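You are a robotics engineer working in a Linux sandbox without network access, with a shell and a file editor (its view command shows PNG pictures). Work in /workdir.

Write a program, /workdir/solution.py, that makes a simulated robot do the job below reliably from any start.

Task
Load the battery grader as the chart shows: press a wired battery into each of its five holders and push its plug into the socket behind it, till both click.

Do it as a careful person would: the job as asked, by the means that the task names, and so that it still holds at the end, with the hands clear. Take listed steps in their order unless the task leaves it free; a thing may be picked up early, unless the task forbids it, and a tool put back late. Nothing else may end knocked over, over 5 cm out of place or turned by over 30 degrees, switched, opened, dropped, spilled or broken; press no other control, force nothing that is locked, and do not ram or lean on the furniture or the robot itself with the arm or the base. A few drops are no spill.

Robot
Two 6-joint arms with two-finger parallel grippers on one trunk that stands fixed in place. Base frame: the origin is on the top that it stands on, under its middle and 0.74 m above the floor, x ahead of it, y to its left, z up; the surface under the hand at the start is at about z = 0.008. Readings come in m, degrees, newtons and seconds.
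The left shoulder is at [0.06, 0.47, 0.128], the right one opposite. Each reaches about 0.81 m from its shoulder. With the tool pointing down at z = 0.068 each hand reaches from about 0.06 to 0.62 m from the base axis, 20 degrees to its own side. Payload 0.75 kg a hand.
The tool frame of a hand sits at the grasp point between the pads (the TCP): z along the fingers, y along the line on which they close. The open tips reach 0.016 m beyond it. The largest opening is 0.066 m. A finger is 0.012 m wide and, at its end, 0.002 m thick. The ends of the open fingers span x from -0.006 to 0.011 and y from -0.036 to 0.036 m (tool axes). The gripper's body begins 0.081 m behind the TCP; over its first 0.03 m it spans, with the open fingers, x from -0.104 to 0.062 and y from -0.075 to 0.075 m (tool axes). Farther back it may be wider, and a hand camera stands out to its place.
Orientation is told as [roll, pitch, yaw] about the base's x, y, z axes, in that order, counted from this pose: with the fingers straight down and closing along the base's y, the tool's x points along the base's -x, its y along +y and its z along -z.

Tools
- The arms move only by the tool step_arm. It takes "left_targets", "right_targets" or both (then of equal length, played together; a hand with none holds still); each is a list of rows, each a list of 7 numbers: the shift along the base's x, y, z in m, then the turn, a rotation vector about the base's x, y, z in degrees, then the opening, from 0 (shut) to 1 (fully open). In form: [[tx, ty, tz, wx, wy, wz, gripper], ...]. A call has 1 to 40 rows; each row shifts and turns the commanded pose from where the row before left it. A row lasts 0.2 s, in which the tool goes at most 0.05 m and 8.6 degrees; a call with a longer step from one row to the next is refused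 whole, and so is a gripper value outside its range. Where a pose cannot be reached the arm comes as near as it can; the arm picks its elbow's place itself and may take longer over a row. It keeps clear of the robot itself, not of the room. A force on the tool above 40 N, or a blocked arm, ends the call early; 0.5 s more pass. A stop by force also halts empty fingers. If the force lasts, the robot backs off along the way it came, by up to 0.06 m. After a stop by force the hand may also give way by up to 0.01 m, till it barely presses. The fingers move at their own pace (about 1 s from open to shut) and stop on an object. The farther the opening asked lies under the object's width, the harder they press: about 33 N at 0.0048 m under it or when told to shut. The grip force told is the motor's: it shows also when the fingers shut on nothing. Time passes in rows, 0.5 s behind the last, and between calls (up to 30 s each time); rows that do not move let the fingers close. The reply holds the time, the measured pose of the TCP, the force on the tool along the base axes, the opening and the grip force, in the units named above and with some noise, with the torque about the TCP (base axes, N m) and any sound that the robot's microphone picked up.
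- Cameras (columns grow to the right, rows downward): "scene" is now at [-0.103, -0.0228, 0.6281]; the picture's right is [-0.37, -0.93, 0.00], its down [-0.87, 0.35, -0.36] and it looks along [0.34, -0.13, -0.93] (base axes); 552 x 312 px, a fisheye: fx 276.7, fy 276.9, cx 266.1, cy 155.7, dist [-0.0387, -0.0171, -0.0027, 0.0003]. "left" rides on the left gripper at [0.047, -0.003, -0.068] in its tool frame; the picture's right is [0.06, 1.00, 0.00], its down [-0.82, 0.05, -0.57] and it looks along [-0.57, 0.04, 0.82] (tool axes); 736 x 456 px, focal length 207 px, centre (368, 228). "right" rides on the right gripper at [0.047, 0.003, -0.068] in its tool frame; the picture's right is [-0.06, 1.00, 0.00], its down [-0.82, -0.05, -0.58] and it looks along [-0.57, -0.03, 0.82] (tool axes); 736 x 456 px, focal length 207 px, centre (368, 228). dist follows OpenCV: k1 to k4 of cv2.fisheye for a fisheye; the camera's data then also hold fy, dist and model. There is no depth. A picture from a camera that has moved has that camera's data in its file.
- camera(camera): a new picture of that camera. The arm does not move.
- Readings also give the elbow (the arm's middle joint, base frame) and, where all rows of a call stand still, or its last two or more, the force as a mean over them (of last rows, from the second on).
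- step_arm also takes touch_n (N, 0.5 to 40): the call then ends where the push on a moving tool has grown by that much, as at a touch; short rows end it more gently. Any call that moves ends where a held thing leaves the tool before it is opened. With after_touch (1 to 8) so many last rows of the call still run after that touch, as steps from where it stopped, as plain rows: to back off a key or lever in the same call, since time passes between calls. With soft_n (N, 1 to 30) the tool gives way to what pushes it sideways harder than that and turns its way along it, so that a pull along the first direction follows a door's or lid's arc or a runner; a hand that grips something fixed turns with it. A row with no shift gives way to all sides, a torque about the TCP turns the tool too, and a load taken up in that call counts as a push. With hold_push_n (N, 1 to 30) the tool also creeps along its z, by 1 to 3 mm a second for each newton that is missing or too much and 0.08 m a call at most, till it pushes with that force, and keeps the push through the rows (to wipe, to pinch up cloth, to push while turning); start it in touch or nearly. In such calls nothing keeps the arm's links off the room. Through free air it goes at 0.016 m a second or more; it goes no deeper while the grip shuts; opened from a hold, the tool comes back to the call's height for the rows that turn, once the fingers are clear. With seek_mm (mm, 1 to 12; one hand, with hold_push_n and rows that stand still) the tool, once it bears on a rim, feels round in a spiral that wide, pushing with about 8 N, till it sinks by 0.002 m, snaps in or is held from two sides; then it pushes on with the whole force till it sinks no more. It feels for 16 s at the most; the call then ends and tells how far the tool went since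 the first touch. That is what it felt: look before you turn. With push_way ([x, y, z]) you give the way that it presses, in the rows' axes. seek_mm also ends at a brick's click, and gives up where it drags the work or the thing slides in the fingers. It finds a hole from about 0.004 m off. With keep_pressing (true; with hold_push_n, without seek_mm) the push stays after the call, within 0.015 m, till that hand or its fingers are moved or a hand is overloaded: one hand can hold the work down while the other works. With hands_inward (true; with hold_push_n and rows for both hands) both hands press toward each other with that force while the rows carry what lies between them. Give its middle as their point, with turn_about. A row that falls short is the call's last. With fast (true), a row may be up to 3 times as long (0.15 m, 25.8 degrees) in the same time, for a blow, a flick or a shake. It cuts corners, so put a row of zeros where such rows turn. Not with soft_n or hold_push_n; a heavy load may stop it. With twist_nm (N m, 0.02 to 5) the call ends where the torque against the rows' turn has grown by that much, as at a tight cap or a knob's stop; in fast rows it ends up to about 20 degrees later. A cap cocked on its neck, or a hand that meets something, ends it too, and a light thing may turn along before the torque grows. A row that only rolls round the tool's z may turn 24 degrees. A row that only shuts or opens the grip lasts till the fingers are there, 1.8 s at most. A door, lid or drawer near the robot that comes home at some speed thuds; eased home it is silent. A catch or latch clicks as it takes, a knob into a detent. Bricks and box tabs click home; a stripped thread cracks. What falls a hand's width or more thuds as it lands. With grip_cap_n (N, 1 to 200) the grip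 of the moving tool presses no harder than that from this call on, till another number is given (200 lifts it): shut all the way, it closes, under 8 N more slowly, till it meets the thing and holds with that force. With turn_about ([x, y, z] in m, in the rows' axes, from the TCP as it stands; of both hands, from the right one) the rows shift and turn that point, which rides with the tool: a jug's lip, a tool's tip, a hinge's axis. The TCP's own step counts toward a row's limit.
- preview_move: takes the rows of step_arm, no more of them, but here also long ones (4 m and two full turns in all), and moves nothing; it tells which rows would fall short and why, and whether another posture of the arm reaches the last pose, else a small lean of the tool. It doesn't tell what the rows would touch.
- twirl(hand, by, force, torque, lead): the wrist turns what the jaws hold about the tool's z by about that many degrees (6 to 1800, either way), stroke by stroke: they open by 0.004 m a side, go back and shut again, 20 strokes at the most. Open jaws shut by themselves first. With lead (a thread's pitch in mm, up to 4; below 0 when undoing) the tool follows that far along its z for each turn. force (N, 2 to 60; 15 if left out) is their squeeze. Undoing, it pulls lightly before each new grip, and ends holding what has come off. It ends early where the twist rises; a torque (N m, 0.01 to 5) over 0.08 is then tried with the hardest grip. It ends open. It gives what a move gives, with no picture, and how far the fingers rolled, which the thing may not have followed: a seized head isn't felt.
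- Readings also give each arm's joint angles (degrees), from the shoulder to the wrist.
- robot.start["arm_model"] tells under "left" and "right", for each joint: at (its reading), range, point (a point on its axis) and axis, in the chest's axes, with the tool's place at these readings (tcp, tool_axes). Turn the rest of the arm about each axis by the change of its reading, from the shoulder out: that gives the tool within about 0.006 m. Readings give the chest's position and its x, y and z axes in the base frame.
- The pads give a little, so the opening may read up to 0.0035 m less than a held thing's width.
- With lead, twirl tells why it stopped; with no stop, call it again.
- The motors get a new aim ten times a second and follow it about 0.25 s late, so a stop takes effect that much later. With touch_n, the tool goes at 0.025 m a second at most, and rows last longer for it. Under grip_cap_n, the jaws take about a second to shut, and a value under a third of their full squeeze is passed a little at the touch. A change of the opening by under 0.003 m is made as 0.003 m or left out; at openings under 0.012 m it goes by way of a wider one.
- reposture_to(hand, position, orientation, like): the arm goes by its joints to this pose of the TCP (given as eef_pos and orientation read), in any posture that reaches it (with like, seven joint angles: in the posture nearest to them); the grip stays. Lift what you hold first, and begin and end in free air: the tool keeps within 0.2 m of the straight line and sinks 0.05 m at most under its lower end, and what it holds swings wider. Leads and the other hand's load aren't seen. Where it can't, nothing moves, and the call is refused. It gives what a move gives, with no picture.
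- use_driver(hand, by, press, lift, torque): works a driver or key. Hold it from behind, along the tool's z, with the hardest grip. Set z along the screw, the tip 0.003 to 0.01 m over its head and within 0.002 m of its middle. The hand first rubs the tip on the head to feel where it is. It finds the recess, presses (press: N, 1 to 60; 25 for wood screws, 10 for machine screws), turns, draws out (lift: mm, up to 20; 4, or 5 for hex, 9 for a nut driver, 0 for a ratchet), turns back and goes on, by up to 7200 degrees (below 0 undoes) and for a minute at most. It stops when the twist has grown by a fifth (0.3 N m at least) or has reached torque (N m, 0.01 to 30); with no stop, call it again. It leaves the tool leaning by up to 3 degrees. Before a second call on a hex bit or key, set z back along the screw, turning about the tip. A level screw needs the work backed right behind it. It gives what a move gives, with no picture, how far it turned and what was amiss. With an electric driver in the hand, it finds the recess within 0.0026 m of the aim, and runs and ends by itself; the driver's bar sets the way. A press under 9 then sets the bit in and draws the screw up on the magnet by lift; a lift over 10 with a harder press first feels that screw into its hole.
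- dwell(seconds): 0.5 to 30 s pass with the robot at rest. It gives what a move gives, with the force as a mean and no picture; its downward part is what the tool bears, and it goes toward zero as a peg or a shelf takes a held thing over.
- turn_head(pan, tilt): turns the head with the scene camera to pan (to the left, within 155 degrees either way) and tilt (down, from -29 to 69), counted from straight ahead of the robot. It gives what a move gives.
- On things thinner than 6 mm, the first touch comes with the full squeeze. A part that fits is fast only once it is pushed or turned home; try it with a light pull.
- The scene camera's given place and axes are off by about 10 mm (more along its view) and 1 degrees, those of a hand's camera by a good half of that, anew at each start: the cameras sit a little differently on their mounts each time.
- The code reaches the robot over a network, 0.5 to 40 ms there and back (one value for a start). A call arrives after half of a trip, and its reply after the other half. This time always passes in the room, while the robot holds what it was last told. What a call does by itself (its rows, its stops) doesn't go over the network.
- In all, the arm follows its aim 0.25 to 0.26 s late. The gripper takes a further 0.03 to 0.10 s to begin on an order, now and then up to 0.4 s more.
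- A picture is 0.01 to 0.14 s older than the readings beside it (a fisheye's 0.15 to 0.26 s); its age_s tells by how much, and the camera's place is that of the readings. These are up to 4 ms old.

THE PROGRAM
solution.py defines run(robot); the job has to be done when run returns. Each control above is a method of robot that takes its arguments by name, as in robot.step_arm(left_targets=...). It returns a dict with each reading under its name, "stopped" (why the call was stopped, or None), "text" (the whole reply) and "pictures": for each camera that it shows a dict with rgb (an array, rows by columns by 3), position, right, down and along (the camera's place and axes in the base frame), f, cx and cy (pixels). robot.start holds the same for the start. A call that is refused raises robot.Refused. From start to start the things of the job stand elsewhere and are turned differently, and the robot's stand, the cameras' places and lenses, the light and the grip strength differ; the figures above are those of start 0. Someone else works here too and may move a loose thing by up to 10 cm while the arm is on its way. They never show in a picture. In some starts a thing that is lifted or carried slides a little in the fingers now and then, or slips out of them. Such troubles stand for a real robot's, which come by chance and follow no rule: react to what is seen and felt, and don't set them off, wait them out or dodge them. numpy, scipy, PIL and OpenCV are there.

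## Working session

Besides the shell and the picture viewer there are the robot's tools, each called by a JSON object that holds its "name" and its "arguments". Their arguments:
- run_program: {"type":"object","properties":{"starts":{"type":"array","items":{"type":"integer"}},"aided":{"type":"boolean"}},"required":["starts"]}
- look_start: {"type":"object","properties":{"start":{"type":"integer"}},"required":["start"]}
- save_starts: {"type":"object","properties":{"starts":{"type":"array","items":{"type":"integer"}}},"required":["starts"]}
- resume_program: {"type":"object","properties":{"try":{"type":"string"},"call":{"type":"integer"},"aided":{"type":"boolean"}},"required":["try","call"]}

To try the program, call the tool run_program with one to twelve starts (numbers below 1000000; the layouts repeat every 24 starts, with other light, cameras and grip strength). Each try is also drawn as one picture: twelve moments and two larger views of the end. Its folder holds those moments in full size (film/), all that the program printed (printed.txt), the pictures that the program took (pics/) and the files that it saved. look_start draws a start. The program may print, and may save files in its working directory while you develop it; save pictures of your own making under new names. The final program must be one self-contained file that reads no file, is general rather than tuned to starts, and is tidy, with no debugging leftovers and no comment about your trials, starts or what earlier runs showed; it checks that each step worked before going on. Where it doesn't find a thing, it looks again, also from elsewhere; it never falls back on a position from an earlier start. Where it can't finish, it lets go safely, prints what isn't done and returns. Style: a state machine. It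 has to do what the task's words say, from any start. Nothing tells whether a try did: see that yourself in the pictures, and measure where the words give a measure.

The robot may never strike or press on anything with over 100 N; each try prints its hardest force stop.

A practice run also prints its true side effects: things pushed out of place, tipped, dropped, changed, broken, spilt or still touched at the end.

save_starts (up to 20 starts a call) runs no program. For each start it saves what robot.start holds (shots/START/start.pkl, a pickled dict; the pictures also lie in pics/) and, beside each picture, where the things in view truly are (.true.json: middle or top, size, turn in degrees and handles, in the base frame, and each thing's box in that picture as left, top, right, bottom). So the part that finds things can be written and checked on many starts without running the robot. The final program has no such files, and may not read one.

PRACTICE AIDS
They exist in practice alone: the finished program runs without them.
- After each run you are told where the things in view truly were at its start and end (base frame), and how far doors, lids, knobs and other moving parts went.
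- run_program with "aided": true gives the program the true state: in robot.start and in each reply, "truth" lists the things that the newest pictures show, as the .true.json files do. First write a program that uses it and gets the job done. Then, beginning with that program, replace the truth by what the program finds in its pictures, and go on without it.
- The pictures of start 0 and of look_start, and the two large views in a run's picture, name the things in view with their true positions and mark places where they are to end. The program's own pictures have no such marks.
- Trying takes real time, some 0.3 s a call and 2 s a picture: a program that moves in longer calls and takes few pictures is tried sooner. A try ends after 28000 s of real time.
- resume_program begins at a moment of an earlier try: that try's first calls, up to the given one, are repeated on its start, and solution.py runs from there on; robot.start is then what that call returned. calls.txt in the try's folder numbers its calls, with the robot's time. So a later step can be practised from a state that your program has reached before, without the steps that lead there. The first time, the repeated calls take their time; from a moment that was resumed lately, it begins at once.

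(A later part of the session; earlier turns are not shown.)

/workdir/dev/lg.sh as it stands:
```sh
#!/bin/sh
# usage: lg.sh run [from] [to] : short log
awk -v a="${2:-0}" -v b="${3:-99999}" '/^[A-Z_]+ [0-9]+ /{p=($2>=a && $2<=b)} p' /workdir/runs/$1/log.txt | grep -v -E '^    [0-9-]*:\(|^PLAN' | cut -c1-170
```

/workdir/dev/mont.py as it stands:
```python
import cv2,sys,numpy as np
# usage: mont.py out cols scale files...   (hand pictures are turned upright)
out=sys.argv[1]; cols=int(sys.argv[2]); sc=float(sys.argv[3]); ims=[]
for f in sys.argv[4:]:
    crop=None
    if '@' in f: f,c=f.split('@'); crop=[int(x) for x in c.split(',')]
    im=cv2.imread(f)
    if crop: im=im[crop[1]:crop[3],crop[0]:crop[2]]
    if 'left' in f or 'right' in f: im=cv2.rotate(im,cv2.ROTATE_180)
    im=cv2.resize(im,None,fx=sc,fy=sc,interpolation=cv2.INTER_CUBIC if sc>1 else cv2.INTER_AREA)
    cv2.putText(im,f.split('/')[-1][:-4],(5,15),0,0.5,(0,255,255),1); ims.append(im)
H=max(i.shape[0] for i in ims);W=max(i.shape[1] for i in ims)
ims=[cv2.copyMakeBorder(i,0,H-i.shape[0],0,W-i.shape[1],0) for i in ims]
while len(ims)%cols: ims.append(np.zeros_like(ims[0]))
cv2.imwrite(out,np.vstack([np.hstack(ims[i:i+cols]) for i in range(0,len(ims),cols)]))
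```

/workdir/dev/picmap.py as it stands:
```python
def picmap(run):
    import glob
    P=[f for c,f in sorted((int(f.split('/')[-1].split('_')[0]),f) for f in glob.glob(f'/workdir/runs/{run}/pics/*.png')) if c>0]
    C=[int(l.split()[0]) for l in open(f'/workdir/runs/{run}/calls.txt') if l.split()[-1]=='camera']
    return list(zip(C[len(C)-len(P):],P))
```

```bash
cd /workdir; sed -n 295,512p src/e_job.py
```

```text
                hand.move(tip_pose((x, side * y, z)))
                pictures.append(hand.look())
                if not any(hand.find_mount(view) for view in pictures):
                    continue
                view = pictures[-1]
                view.camera = hand.tool() @ hand.mount
                row = find_holder_row(view, (0, 0), (0.12, 0.25))
                if row is not None and hand.find_grader(view, righted(view.camera, row), (8, 5, 3, 2)):
                    break
            else:
                raise Setback(f"the {hand.side} camera does not find the grader")
            for place, yaw, tilt in (((0.02, 0.12, 0.08), -0.5, 0.3), ((0, 0.10, 0.06), 0, 0), ((0.06, 0.08, 0.06), 0, 0.6)):
                if hand.move(tip_pose(np.multiply(place, (1, side, 1)), side * yaw, tilt)):
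                    hand.find_grader(hand.look(), reaches=(12, 6, 3, 2))
        return State.PLAN

    def plan(self):
        """Batteries come first, then the plugs, those of curled leads first and from the top down, and last a look at each channel."""
        self.held = None
        channels = [channel for channel in CHANNELS if channel in self.seated and self.failures[channel] < TRIES]
        unplugged = [channel for channel in channels if channel not in self.plugged]
        unchecked = [channel for channel in channels if channel not in self.checked]
        if len(self.seated) < len(CHANNELS) and self.failures["battery"] < 2 * TRIES:
            self.goal, self.checked = "battery", set()
            return State.SURVEY
        if unplugged:
            stack = {channel: (index + 1) * battery.curled() for index, (channel, battery) in enumerate(self.seated.items())}
            self.goal = min(unplugged, key=lambda channel: (self.failures[channel] // 3, -stack[channel]))
            self.checked = set()
        elif unchecked:
            self.goal = min(unchecked)
        else:
            return State.FINISH
        return State.CHECK_CELL

    # The batteries.

    def survey(self):
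        """Find the loose batteries; what is known of one that has not moved is kept."""
        for hand in self.hands.values():
            self.park(hand)
        spots = []
        for pan in (0, 35, -35):
            if len(spots) + len(self.seated) < len(CHANNELS):
                view = self.scene(pan)
                view.camera = self.scene_fix @ view.told
                spots += self.new_spots(view, spots)
        for side, x, y in [(side, x, y) for side in SIDES for x in (-0.1, 0.1) for y in (0.1, 0.35)]:
            if not spots or self.failures["battery"] > 2 and len(spots) + len(self.seated) < len(CHANNELS):
                self.take(self.hands[side])
                for view in self.look_at((x, SIDES[side] * y, 0), ((0, 0, 0.22, 0, 0),)):
                    spots += self.new_spots(view, spots)
        need(spots, "no loose battery is in sight")
        self.loose = [next((known for known in self.loose if distance(known.spot, spot) < 0.005
                            and abs(known.spot[:3, 0] @ spot[:3, 0]) > 0.99), Battery(spot, self.hands_for(spot)[0].side)) for spot in spots]
        return State.INSPECT

    def inspect(self):
        """Find each new battery's pose, the end from which its lead leaves, and the lead."""
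        for battery in sorted(self.loose, key=lambda battery: battery.spot[1, 3]):
            if battery.inspected:
                continue
            self.take(self.hands[battery.side])
            heights = (CELL_R, 0.025, TOP_Z + CELL_R) if ground(battery.spot[:3, 3], 0.04) else (CELL_R,)
            views = self.look_at(battery.spot[:3, 3], HIGH + STEEP)
            cells = (self.see_cell(view, battery.spot, 0.05, heights) for view in views[::-1])
            cell = next((cell for cell in cells if cell is not None), None)
            if cell is None or any(distance(cell, seat_pose(channel)) < 0.008 for channel in self.seated):
                continue
            ends = cell, reversed_pose(cell)
            odds = [root_odds(views, end) for end in ends]
            note("cell", pp(cell), np.round(odds, 2))
            if max(odds) > max(min(odds), 0) + 0.15:
                battery.pose, battery.views = ends[np.argmax(odds)], views
                battery.lead, score = self.follow_lead(views, battery.pose)[0]
                battery.inspected = score > 0.15
                keep("table", battery.pose, views)
        return State.CHOOSE

    def holder_for_curled(self, battery, free):
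        """The holder from which a curled lead puts its plug on the most open ground."""
        def cost(channel):
            place = apply(seat_pose(channel), battery.tail())
            crowd = sum(ground(place, margin) > PLATE_Z for margin in (0.01, 0.02, 0.03, 0.04, 0.05))
            return crowd + 3 * self.failures["holder", channel]
        return min(free, key=cost)

    def troubles_at(self, battery):
        return sum(distance(battery.pose, spot) < 0.02 for spot in self.bad_spots)

    def choose(self):
        """Choose the next battery and its holder: from the top down, from the middle out, curled leads last."""
        known = [battery for battery in self.loose if battery.lead is not None]
        if not known:
            self.loose = []
            raise Setback("no loose battery and its lead can be made out")
        battery = min(known, key=lambda one: (self.troubles_at(one), sum(one.lies_under(two) for two in known if two is not one),
                                              one.curled(), abs(one.pose[1, 3])))
        mates = [other for other in known if other.side == battery.side]
        free = [channel for channel in sorted(CHANNELS)[::SIDES[battery.side]] if channel not in self.seated][:len(mates)]
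        for other in mates:
            if other is not battery and other.curled() and len(free) > 1:
                free.remove(self.holder_for_curled(other, free))
        self.channel = (self.holder_for_curled(battery, free) if battery.curled()
                        else min(free[::-1], key=lambda channel: self.failures["holder", channel] // 3))
        self.battery = battery
        self.loose.remove(battery)
        self.take(self.hands[battery.side])
        note("chose", pp(battery.pose), battery.tail().round(3), "->", self.channel, [(i, j) for i, a in enumerate(known) for j, b in enumerate(known) if a is not b and a.lies_under(b)])
        self.bad_spots.append(battery.pose)
        tries = self.troubles_at(battery)
        return State.FETCH if tries % 3 == 0 or battery.tucked() and tries < 3 else State.PICK_CELL

    def open_strip(self):
        """The near end of a strip of bench beside the grader that is clear of the robot, the chart and the other batteries."""
        hand = self.hand
        others = [apply(other.spot, np.outer((-1, 0, 1), CELL_HALF * AHEAD)) for other in self.loose]
        others = np.vstack([np.empty((0, 3))] + others + [other.lead for other in self.loose if other.lead is not None])
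        shoulder = apply(hand.stand, hand.chain.shoulder)[:2]

        def room(end):
            along, across = (others[:, :2] - end).T
            free = np.min(np.abs(across[np.abs(along - 0.13) < 0.17]), initial=0.05)
            return min(free, np.linalg.norm(end - shoulder) - 0.18, abs(shoulder[1]) + 0.07 - abs(end[1]))

        return max((np.array([x, SIDES[hand.side] * y]) for x, least in ((-0.09, 0.26), (0.04, 0.35))
                    for y in np.arange(least, 0.44, 0.02)), key=room)

    def fetch(self):
        """Lift a battery by its lead, which pulls that straight, and lay it out on open bench."""
        need(self.channel not in self.plugged, "a battery whose plug is in cannot be taken")
        hand, lead = self.hand, self.battery.lead
        x, y = self.open_strip()

        def routes(tool, _):
            start, angles = apply(tool, TIP), tool_angles(tool)
            for share in (1, 0.5, 0):
                yield [tip_pose((*(start + min(t, share) * (lead[0] - start))[:2], z), *(angles + t * ((0, 35 * DEG, 0) - angles)))
                       for t, z in ((0, start[2] + 0.02), (0.5, 0.11), (1, 0.16), (1, TOWING[0][1]))
                       ] + [tip_pose((x + ahead, y, z), 0, min(3 * z, 35 * DEG)) for ahead, z in TOWING]

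        route = self.pinch_lead([hand], self.battery.views, lead, routes)
        need(hand.move(*route, pace=0.012), "the battery is caught")
        self.failures["battery"] += 1
        self.release(0.024)
        return State.SURVEY

    def holding(self, cell, held):
        """The tool pose that has the battery at `cell`, rolled about its axis as far as the reach demands."""
        tools = [cell @ pose(rot((-SIDES[self.hand.side] * roll * DEG, 0, 0))) @ inv(held) for roll in range(0, 45, 3)]
        return next((tool for tool in tools if self.hand.stretch(tool) < 0.95), tools[-1])

    def laying_path(self, grasp, held):
        """Tool poses that lift a battery till its lead hangs free, set its plug on top of the grader and end over the holder.

        A battery whose plug is in already stays low.
        """
        seat = seat_pose(self.channel)
        path = [self.holding(pitched(shifted(seat, x=x, z=z), pitch * DEG), held) for x, z, pitch in LAYING]
        return [shifted(grasp, z=0.04)] + path[-2:] if self.channel in self.plugged else [shifted(grasp, z=LIFT)] + path

    def pick_cell(self):
        hand, cell = self.hand, self.battery.pose
        self.rise(hand)
        hand.opening = 0.04
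        for roll, tilt in product((0, 20, -20), (15, 25, 5, -10)):
            hold = tip_pose(CELL_HOLD, 0, tilt * DEG, roll * DEG)
            grasp, held = cell @ hold, squared(inv(hold))
            path = [shifted(grasp, z=0.12), grasp] + self.laying_path(grasp, held) + [self.holding(seat_pose(self.channel), held)]
            if is_clear(shifted(grasp, z=0.015), 0.03) and hand.reaches(*path):
                break
        else:
            return State.FETCH
        need(hand.move(shifted(grasp, z=0.12), shifted(grasp, z=0.04)), "the way to the battery is blocked")
        for opening in (0.034, 0.028):
            seen = self.see_cell(hand.look(), cell, 0.02, (cell[2, 3],))
            need(seen is not None and distance(seen, cell) < 0.02 and seen[:3, 0] @ cell[:3, 0] > 0.95,
                 "the battery is no longer where it was")
            cell, hand.opening = seen, opening
            hand.settle(shifted(cell @ hold, z=0.02), 1.5 * MM, 3)
        self.take_hold(cell @ hold, CELL_GRIP)
        self.held = squared(inv(hand.tool()) @ cell)
        return State.CARRY_CELL

    def carry_cell(self):
        hand = self.hand
        path = self.laying_path(hand.tool(), self.held)
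        for poses, pace in ((path[:1], 0.012), (path[1:2], 0.025), (path[2:], 0.015)):
            need(hand.move(*poses, pace=pace), "the way to the holder is blocked")
            need(self.holds(CELL_GRIP), "the battery has slipped out")
        return State.PRESS_CELL

    def press_cell(self):
        hand, seat = self.hand, shifted(seat_pose(self.channel), x=1 * MM)  # the arm swings back as it presses
        for _ in range(2):
            self.see_held_cell()
            hand.move(shifted(self.holding(seat, self.held), z=0.024), pace=0.015)
            self.see_held_cell()
            target, middle = self.holding(seat, self.held), self.held[:3, 3]
            need(hand.approach(shifted(target, z=0.012), middle, DOWN, 0.008), "the battery does not get over its holder")
            if hand.press(target, middle, DOWN, CELL_FORCES):
                self.seated[self.channel] = self.battery
                self.failures["battery"] = 0
                self.release(0.03)
                return State.PLAN
            self.failures["holder", self.channel] += 1
            hand.move(shifted(target, z=0.03), pace=0.015)
        raise Setback("the battery did not click into its holder")

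    def check_cell(self):
        """See that a battery is still in its holder, and down at both ends."""
        self.channel = self.goal
        seat = seat_pose(self.channel)
        self.take(self.hands_for(seat)[0])
        views = self.look_at(seat[:3, 3], STEEP[::2])
        need(views, "the holder cannot be looked at")
        spread = [1e-4, 10 * DEG, 0.3 * DEG, 2 * MM, 0.2 * MM, 5 * MM]
        fits = [Fit(view, cell_outline, view.camera, seat, spread, (12, 6, 3, 2)) for view in views]
```

```bash
cd /workdir; dev/lg.sh 059_start36 250 1400 | head -300
```

```text
SURVEY 266 right 3
INSPECT 270 right 3
CHOOSE 270 right 3
    chose [ -53.7 -193.8    5.3] [134.6  -5.9   0.2] [-0.077 -0.021  0.005] -> 4 []
FETCH 270 right 4
    pinch 0.129 [  -0.8 -232.7    2.7] [-12.8   0.9   0. ] [-13.  -1.   0.] [-0.  4.  0.]
SURVEY 284 right 4
INSPECT 288 right 4
    cell [  41.3 -426.2   15.3] [-52.4  -3.2  -0. ] [-0.64 -0.78]
    cell [   5.9 -390.1    6. ] [ 4.1  2.1 -0. ] [ 0.   -0.56]
CHOOSE 318 right 4
CHOOSE: no loose battery and its lead can be made out
    right tip [ -12.8 -375.   111.1] rot [-0.1 -5.2 -0.1] F [1.8 0.1 0.1] w 0.0658 g 0.1 n 318
SURVEY 321 right 4
INSPECT 324 right 4
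    cell [  53.7 -436.7   16.2] [-57.1  -2.4   0.1] [-0.72 -0.87]
CHOOSE 339 right 4
CHOOSE: no loose battery and its lead can be made out
    right tip [  24.7 -411.5  111.6] rot [ 0.2 -4.6  0.4] F [ 3.  -0.5  0.1] w 0.0658 g 0.0 n 339
SURVEY 342 right 4
INSPECT 345 right 4
    cell [  66.6 -437.6    8.2] [-69.4   0.2   0. ] [-0.46 -0.67]
CHOOSE 360 right 4
CHOOSE: no loose battery and its lead can be made out
    right tip [  38.4 -423.9  111. ] rot [ 0.2 -4.7  0. ] F [3.4 0.  0.1] w 0.0658 g 0.0 n 360
SURVEY 363 right 4
INSPECT 366 right 4
    cell [  65.7 -437.3    6.7] [-69.6   0.8   0. ] [ 0.66 -0.6 ]
    lead 5 0.48 0 [0.093 0.105 0.016]
CHOOSE 381 right 4
    chose [  65.7 -437.3    6.7] [-69.6   0.8   0. ] [0.093 0.105 0.016] -> 4 []
PICK_CELL 381 right 4
CARRY_CELL 393 right 4
PRESS_CELL 396 right 4
    held cell [-3.5  0.1  0.6] [-0.2 -2.6  0. ] [35, 43, 34]
    held cell [-0.  0.  0.] [0. 0. 0.] [43, 34, 34]
   [411] ['heard: snap']
CHECK_CELL 415 right 4
    seat [-1.   0.  -0.1] [-0.1  1.4 -0. ] [53, 51] 0.7
FIND_PLUG 422 right 4
    lead 3 0.53 0 [0.06  0.11  0.001]
    plug 3 [ 57.2 -27.4  29.4] [103.   39.8  69.7] -20
    lead 6 0.56 0 [0.059 0.106 0.006]
    plug 6 [ 57.6 -27.6  26.4] [-152.1   36.5   -1.7] 75
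    belongs True 142
PICK_PLUG 442 right 4
    pregrasp [ 54.1 -26.1  27.2] [-157.2   32.6   -1.6] 21
    pregrasp [ 53.8 -25.7  25.9] [-162.5   24.7    2.6] 0
PICK_PLUG: the plug is no longer where it was
    right tip [ 49.5 -27.8  27.1] rot [   2.6    2.2 -156.6] F [-3.  -3.5  0.1] w 0.0219 g 0.0 n 450
CHECK_CELL 454 right 4
    seat [-0.8  0.1 -0.2] [0.  1.2 0. ] [52, 53] 0.5
FIND_PLUG 460 right 4
    lead 3 0.58 0 [ 0.038  0.113 -0.003]
    plug 3 [ 37.5 -21.2  14.5] [-170.7   -3.8 -127.8] 14
    lead 6 0.56 0 [0.037 0.109 0.002]
    plug 6 [ 36.4 -25.4  25.1] [-153.9   35.9   47.6] 165
    belongs True 140
PICK_PLUG 480 right 4
RELAY 480 right 4
    pinch 0.12 [ 46.7 -31.6  40.3] [114.2  21.9  -0. ] [114. -15.  -0.] [-0. 20.  0.]
CHECK_CELL 496 right 4
    seat [-1.   0.  -0.1] [-0.   1.2 -0. ] [51, 52] 0.6
FIND_PLUG 503 right 4
    lead 3 0.51 0 [ 0.1    0.081 -0.   ]
    plug 3 [ 95.1 -52.3  17.5] [-162.9   14.4   88.1] 99
    belongs True 146
RELAY 513 right 4
    pinch 0.113 [ 98.6 -61.9  44.7] [62.6 42.9 -0. ] [63.  5.  0.] [-0. 20.  0.]
CHECK_CELL 525 right 4
    seat [-1.   0.  -0.1] [-0.  1. -0.] [53, 53] 0.5
FIND_PLUG 532 right 4
    lead 3 0.53 0 [ 0.12   0.048 -0.013]
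    plug 3 [117.9 -83.8  12.4] [-107.2    1.4   13.7] -3
    lead 6 0.51 0 [0.111 0.05  0.002]
    plug 6 [111.8 -77.5  35.5] [ 68.8  21.1 -95.6] -12
    lead 9 0.45 0 [ 0.11   0.047 -0.   ]
    plug 9 [112.  -77.5  34.5] [ 65.9  24.3 -96.5] -11
RELAY 561 right 4
    pinch 0.104 [106.9 -87.2  48.9] [59.8 32.5  0. ] [ 60. -15. -25.] [-0. 20.  0.]
CHECK_CELL 574 right 4
    seat [-1.   0.  -0.2] [-0.   1.3 -0. ] [52, 52] 0.5
FIND_PLUG 581 right 4
    lead 3 0.47 0 [0.114 0.042 0.005]
    plug 3 [110.2 -92.6  15. ] [-106.5    3.    31. ] -5
    lead 6 0.5 0 [0.111 0.042 0.009]
    plug 6 [110.8 -85.2  42.1] [77.7  8.3 76. ] -7
    lead 9 0.45 0 [0.109 0.038 0.008]
    plug 9 [110.7 -93.   21.3] [-89.6 -16.   18. ] -19
RELAY 610 right 4
    pinch 0.104 [105.9 -90.1  54.5] [49.8 30.8 -0. ] [50.  5.  0.] [-0. 20.  0.]
CHECK_CELL 622 right 4
    seat [-1.   0.1  0. ] [-0.   1.3 -0. ] [54, 52] 0.8
FIND_PLUG 629 right 4
    lead 3 0.47 0 [0.109 0.041 0.008]
    plug 3 [ 92.4 -97.4  42.5] [170.5 -26.6  -1.7] 56
    belongs True 151
RELAY 639 right 4
    pinch 0.099 [103.8 -91.3  56.8] [43.6 34.2  0. ] [ 41.  -8. -25.] [-0. 20.  0.]
CHECK_CELL 655 right 4
    seat [-1.   0.1 -0.2] [0.  1.2 0. ] [52, 53] 0.5
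FIND_PLUG 662 right 4
    lead 3 0.44 0 [ 0.123  0.023 -0.007]
    plug 3 [ 100.3 -106.5   32.6] [138.2 -34.5   0. ] 60
    belongs True 149
PICK_PLUG 671 right 4
RELAY 671 right 4
    pinch 0.091 [ 109.4 -110.5   47.2] [23.3 13.  -0. ] [23.  7.  0.] [-0. 20.  0.]
CHECK_CELL 685 right 4
    seat [-0.9  0.1 -0.3] [0.  1.4 0. ] [51, 52] 0.5
FIND_PLUG 692 right 4
    lead 3 0.47 0 [ 0.125  0.027 -0.005]
    plug 3 [ 118.6 -103.8   28.5] [ 69.6  34.2 -10.7] -4
    lead 6 0.48 0 [ 0.117  0.024 -0.004]
    plug 6 [ 118.5 -104.8   29. ] [76.4 33.9 41.9] -9
    lead 9 0.44 0 [ 0.118  0.024 -0.004]
    plug 9 [ 120.4 -104.3   27.1] [77.6 35.9 77.5] -5
RELAY 722 right 4
    pinch 0.096 [ 108.6 -112.4   49.3] [24.4  7.7  0. ] [24. 12.  0.] [-0. 20.  0.]
CHECK_CELL 739 right 4
    seat [-0.5  0.  -0.3] [-0.1  1.7 -0. ] [54, 52] 0.7
FIND_PLUG 746 right 4
    lead 3 0.5 0 [ 0.127  0.027 -0.004]
    plug 3 [ 111.8 -105.3   44.1] [126.8 -26.   44.1] -4
    lead 6 0.49 0 [ 0.118  0.025 -0.004]
    plug 6 [ 119.6 -104.2   32.4] [79.5 29.5 20.6] 0
    lead 9 0.45 0 [ 0.12   0.024 -0.004]
    plug 9 [ 110.7 -116.6   11. ] [-111.4   -4.3    0.5] 4
RELAY 774 right 4
    pinch 0.096 [ 108.4 -111.9   50.1] [25.   8.6  0. ] [25. -9.  0.] [-0. 20.  0.]
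CHECK_CELL 786 right 4
    seat [-1.   0.  -0.1] [0.  1.4 0. ] [52, 51] 0.7
FIND_PLUG 793 right 4
    lead 3 0.49 0 [ 0.127  0.025 -0.002]
    plug 3 [ 121.8 -105.2   35. ] [85.5 15.5  8.8] -8
    lead 6 0.47 0 [ 0.119  0.023 -0.002]
    plug 6 [ 120.3 -105.5   27.8] [ 90.3  30.6 -93.1] 0
    lead 9 0.45 0 [ 0.12   0.023 -0.001]
    plug 9 [ 120.5 -105.8   27.3] [82.2 33.5 70.7] -2
RELAY 822 right 4
    pinch 0.096 [ 107.4 -114.7   51.3] [19.1  7.   0. ] [19. -7.  0.] [-0. 20.  0.]
CHECK_CELL 834 right 4
    seat [-0.  -0.   0.7] [-0.   1.1 -0. ] [53, 51] 1.3
FIND_PLUG 842 left 0
    lead 3 0.65 0 [0.144 0.005 0.061]
    plug 3 [145.1 138.6  79.2] [  5.7 -29.4 -19.1] 90
    belongs True 140
PICK_PLUG 851 left 0
    pregrasp [144.9 138.4  79. ] [  5.9 -29.7 -21.4] 59
    pregrasp [145.  138.5  78.9] [  5.1 -30.4 -21. ] 56
    width 0.0109 [ 0. 30.  0.] [ 9.5 -1.6 -3.3]
CARRY_PLUG 865 left 0
    held plug [ 1.8  0.1 -0.4] [-0.1 -1.2  0. ] [14  0  0 10 18] at [-26.3  -1.6  13.4] [ 0.1 -2.5 -0.1]
TOUCH_PANEL 869 left 0
    held plug [ 0.4 -0.1 -0.3] [-0.  -0.5  0.1] [17  0  0 10 18] at [-5.2 -0.6  4.6] [ 0.7  0.  -0. ]
    touch [-1.8 -0.1  0.9] 8.0
PUSH_PLUG 901 left 0
   [917] ['heard: snap']
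CHECK_CELL 921 left 0
    seat [-0.8 -0.  -0. ] [-0.   1.7 -0. ] [51, 53] 0.9
FIND_PLUG 928 left 1
    lead 3 0.65 0 [ 0.151 -0.002  0.054]
    plug 3 [152.3  63.5  80.7] [  1.  -15.2  89.8] 31
    lead 6 0.68 0 [ 0.146 -0.001  0.059]
    plug 6 [148.   64.1  77.4] [ -2.3 -24.4  -1.7] 126
    belongs True 143
PICK_PLUG 946 left 1
    pregrasp [149.2  63.8  76.5] [ -0.7 -24.5  -1.7] 55
    pregrasp [149.4  63.7  76.4] [ -1.1 -25.8   0.9] 46
    width 0.0109 [ 0. 30.  0.] [ 9.6 -0.5 -3.4]
CARRY_PLUG 955 left 1
    held plug [ 0.9  0.1 -0.4] [ 0.1 -1.6 -0.1] [23  0  0 10  4] at [-27.9   0.2   4.2] [ 0.5 -1.8  0.2]
TOUCH_PANEL 959 left 1
    held plug [-0.3  0.   0.3] [ 0.2  0.4 -0.4] [17  0  0 10 16] at [-5.4 -0.5  5.1] [0.  1.1 0.2]
    touch [-1.7 -0.1  0.9] 8.0
PUSH_PLUG 976 left 1
   [998] ['heard: snap']
CHECK_CELL 1002 left 1
    seat [ 0.1 -0.   0.6] [-0.   1.3 -0. ] [51, 51] 1.3
FIND_PLUG 1010 right 3
    lead 3 0.64 0 [0.148 0.004 0.059]
    plug 3 [149.2 -60.2  77.6] [  4.6 -27.   -2.7] 72
    belongs True 144
PICK_PLUG 1020 right 3
    pregrasp [148.8 -59.8  77.9] [  2.8 -25.9   1.3] 59
    pregrasp [149.4 -60.1  77.4] [  3.6 -26.8   0.2] 52
    width 0.0109 [ 0. 30.  0.] [ 9.7  0.6 -3.5]
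CARRY_PLUG 1030 right 3
    held plug [ 0.7 -0.   0.3] [ 0.1 -0.4  0.1] [19  0  0 10  6] at [-26.6  -2.7   4.5] [-0.5 -1.3 -0.2]
TOUCH_PANEL 1034 right 3
    held plug [ 0.2 -0.  -0.2] [ 0.1 -0.1  0. ] [17  0  0 10 18] at [-6.   0.5  4.5] [ 0.4 -0.1 -0. ]
    touch [-1.   0.   0.5] 7.4
PUSH_PLUG 1051 right 3
   [1066] ['heard: snap']
CHECK_CELL 1070 right 3
    seat [ 0.6 -0.   0.2] [0.  1.5 0. ] [50, 53] 1.1
FIND_PLUG 1077 right 2
    lead 3 0.63 0 [0.152 0.008 0.058]
    plug 3 [151.   10.8  78.2] [  5.  -24.   -1.7] 81
    belongs True 144
PICK_PLUG 1086 right 2
    pregrasp [151.8  10.5  77. ] [  4.3 -26.4   1. ] 53
    pregrasp [152.2  10.3  77. ] [  5.  -22.3   0.7] 42
    width 0.0109 [ 0. 30.  0.] [ 9.4  0.4 -3.5]
CARRY_PLUG 1097 right 2
    held plug [-0.2  0.1  0.3] [-0.1 -3.9  0. ] [21  0  0 10  0] at [-27.8  -0.1   6.9] [-0.3 -3.9  0.3]
TOUCH_PANEL 1101 right 2
    held plug [ 0.3 -0.1 -0.2] [-0.  -0.3  0.1] [17  0  0 10 18] at [-5.5  0.5  4.6] [ 0.4 -0.  -0.1]
    touch [-1.5  0.1  0.8] 7.8
PUSH_PLUG 1118 right 2
   [1136] ['heard: snap']
CHECK_CELL 1140 right 2
    seat [ 0.3 -0.   0.3] [0.  1.8 0. ] [51, 51] 1.3
CHECK_PLUG 1148 left 0
    gap 1.5 73 [np.float64(2.0), np.float64(1.0)]
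CHECK_CELL 1155 left 0
    seat [-1.  -0.   0.4] [0.  1.3 0. ] [51, 52] 1.2
CHECK_PLUG 1162 left 1
    gap 2.0 67 [np.float64(2.0), np.float64(2.0)]
CHECK_CELL 1169 left 1
    seat [ 0.5 -0.   0.5] [0.  1.5 0. ] [53, 51] 1.3
CHECK_PLUG 1177 right 2
    gap 2.5 65 [np.float64(2.5), np.float64(1.5)]
CHECK_CELL 1184 right 2
    seat [0.4 0.  0.2] [0.  1.6 0. ] [51, 51] 1.1
CHECK_PLUG 1191 right 3
    gap 2.0 71 [np.float64(1.5), np.float64(2.0)]
FINISH 1198 right 3
Not done: CH 5 is not plugged in.
```

```bash
cd /workdir; cat dev/pc.py; ls runs/059_start36 runs/059_start36/film; grep -n -E "^ *(2[7-9][0-9]|3[0-2][0-9])" runs/059_start36/calls.txt | cut -c1-100 | head -60
```

```text
# usage: pc.py run cols scale crop call call ... : the program's pictures taken at or just after these calls
import sys,glob,subprocess
run,cols,sc,crop=sys.argv[1:5]
exec(open('/workdir/dev/picmap.py').read()); P=picmap(run)
fs=[next(p for c,p in P if c>=int(n)) for n in sys.argv[5:]]
subprocess.run(['python3','/workdir/dev/mont.py','/tmp/m.png',cols,sc]+[f+('' if crop=='-' else '@'+crop) for f in fs])
runs/059_start36:
calls.txt
data.pkl
film
film.png
log.txt
pics
printed.txt
solution.py
states.pkl

runs/059_start36/film:
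00_0s.png
01_36s.png
02_110s.png
03_171s.png
04_253s.png
05_356s.png
06_581s.png
07_759s.png
08_944s.png
09_1166s.png
10_1607s.png
11_1792s.png
270:270 282.8 s camera
271:271 285.2 s preview_move
272:272 288.0 s step_arm
273:273 288.9 s step_arm
274:274 288.9 s camera
275:275 290.3 s step_arm
276:276 291.2 s step_arm
277:277 292.1 s step_arm
278:278 293.0 s step_arm
279:279 294.0 s step_arm
280:280 295.3 s step_arm
281:281 303.9 s step_arm
282:282 309.2 s step_arm
283:283 310.3 s step_arm
284:284 311.6 s step_arm
285:285 313.2 s step_arm
286:286 315.5 s step_arm
287:287 316.5 s turn_head
288:288 316.5 s camera
289:289 318.7 s preview_move
290:290 320.6 s step_arm
291:291 320.6 s camera
292:292 320.7 s preview_move
293:293 322.2 s step_arm
294:294 322.2 s camera
295:295 322.2 s preview_move
296:296 323.6 s step_arm
297:297 323.6 s camera
298:298 323.6 s preview_move
299:299 324.9 s step_arm
300:300 324.9 s camera
301:301 325.0 s preview_move
302:302 326.3 s step_arm
303:303 326.3 s camera
304:304 326.8 s preview_move
305:305 328.3 s step_arm
306:306 328.3 s camera
307:307 328.4 s preview_move
308:308 329.9 s step_arm
309:309 329.9 s camera
310:310 329.9 s preview_move
311:311 331.3 s step_arm
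312:312 331.3 s camera
313:313 331.3 s preview_move
314:314 332.6 s step_arm
315:315 332.6 s camera
316:316 332.7 s preview_move
317:317 334.0 s step_arm
318:318 334.0 s camera
319:319 335.4 s step_arm
320:320 336.1 s step_arm
321:321 337.4 s step_arm
322:322 338.9 s step_arm
323:323 340.0 s turn_head
324:324 340.0 s camera
325:325 342.1 s preview_move
326:326 344.1 s step_arm
327:327 344.1 s camera
328:328 344.1 s preview_move
329:329 345.7 s step_arm
```

```bash
cd /workdir; python3 dev/pc.py 059_start36 3 0.8 - 270 274 288 297 300 303 312 315 318 324 345 366
```

```text
(no output)
```

View /tmp/m.png

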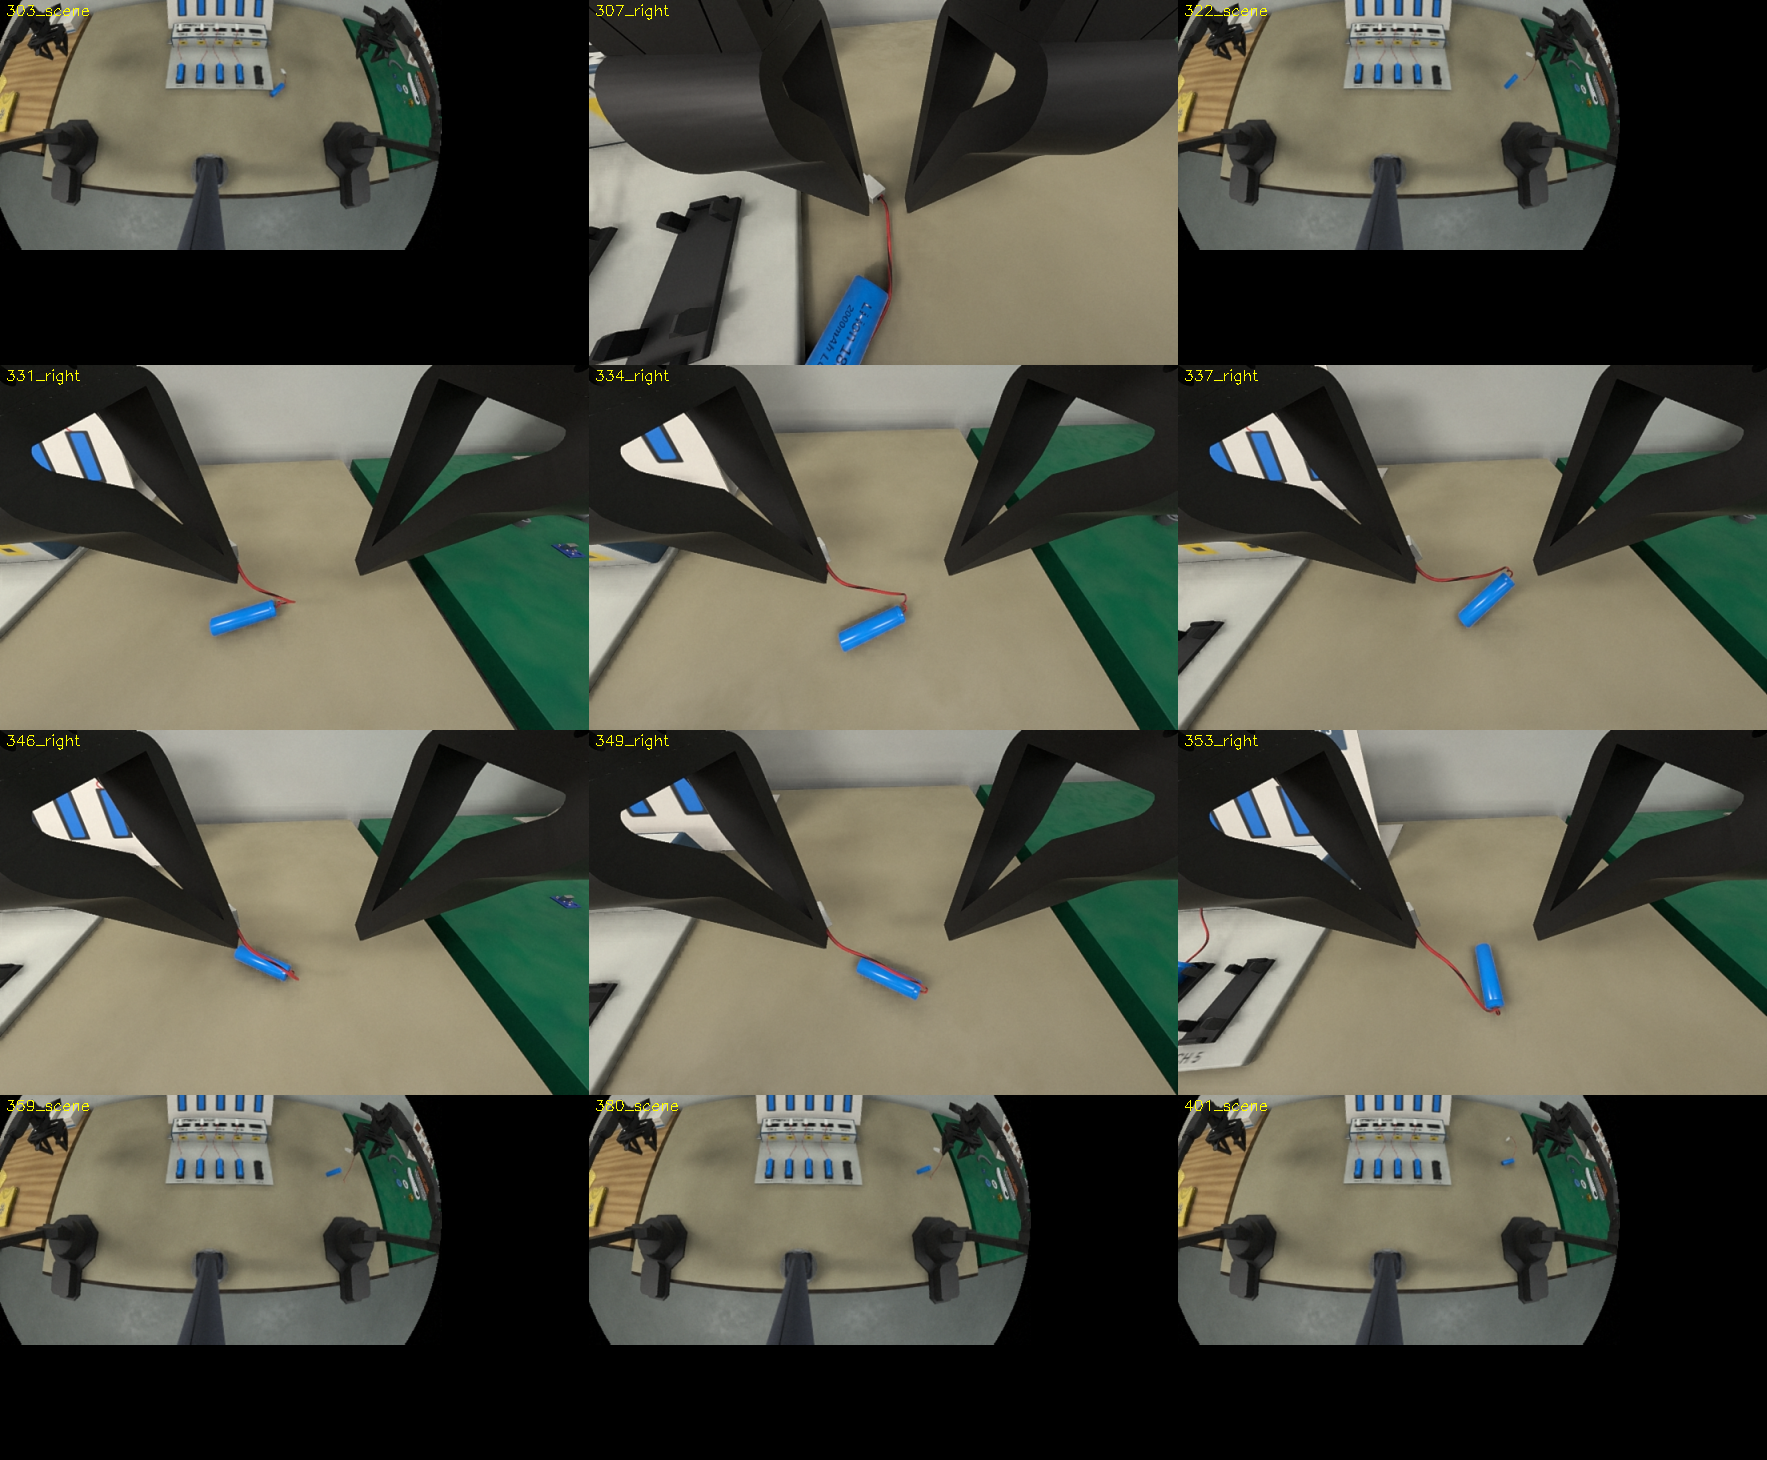

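```bash
cd /workdir; python3 dev/pc.py 059_start36 3 3 230,170,430,330 274 291 297 303 312 318; cp /tmp/m.png /tmp/m1.png; python3 dev/pc.py 059_start36 3 4 380,20,520,130 288 324 345 366;
```

```text
(no output)
```

View /tmp/m1.png

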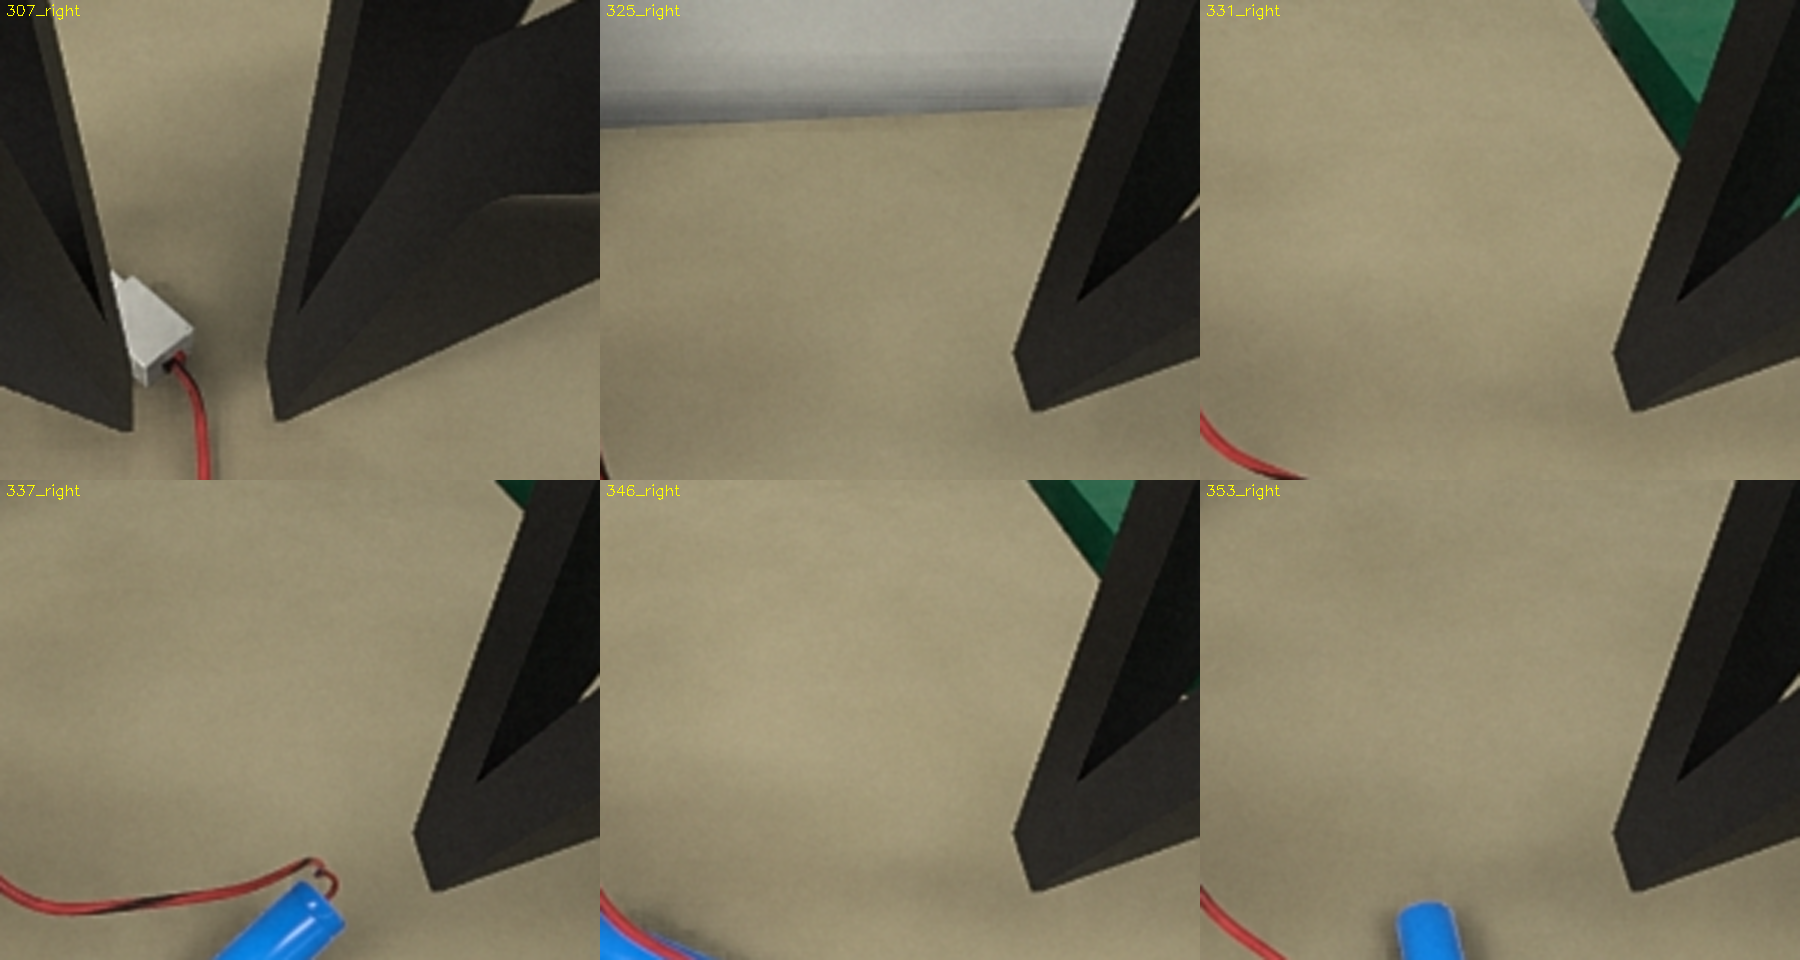

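View /tmp/m.png

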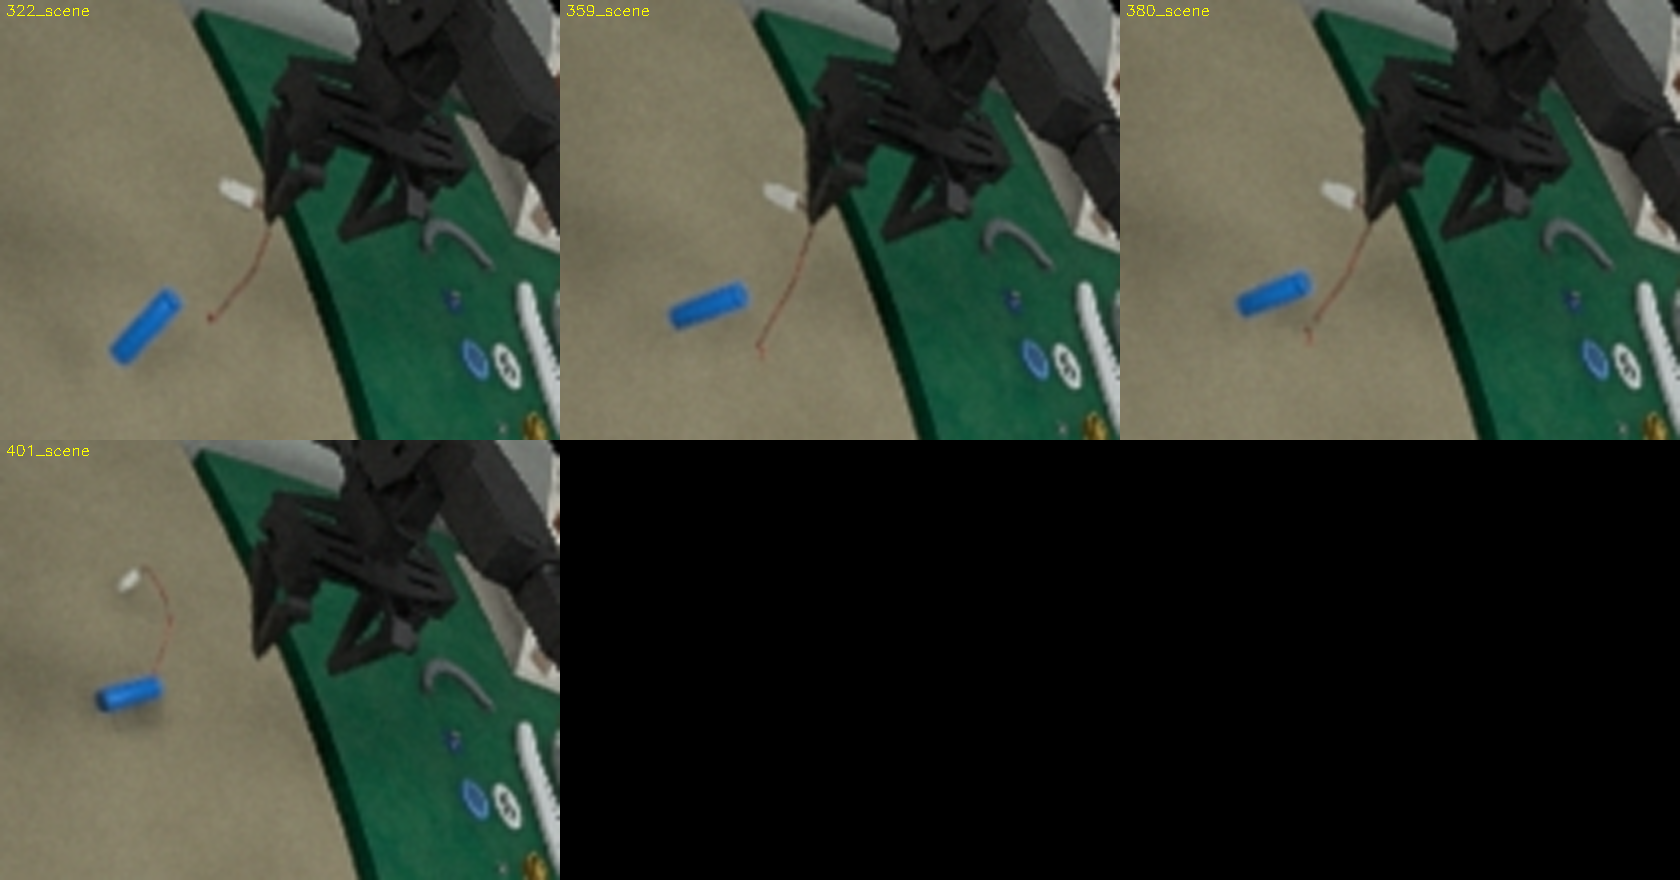

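```bash
cd /workdir; python3 dev/pc.py 059_start36 3 1.5 170,100,570,400 431 440 449 478 512 541 550 590 638 670 711 811; grep -c pinch runs/0[45]*/log.txt | awk -F: '{s+=$2} END {print s}'
```

```text
168
```

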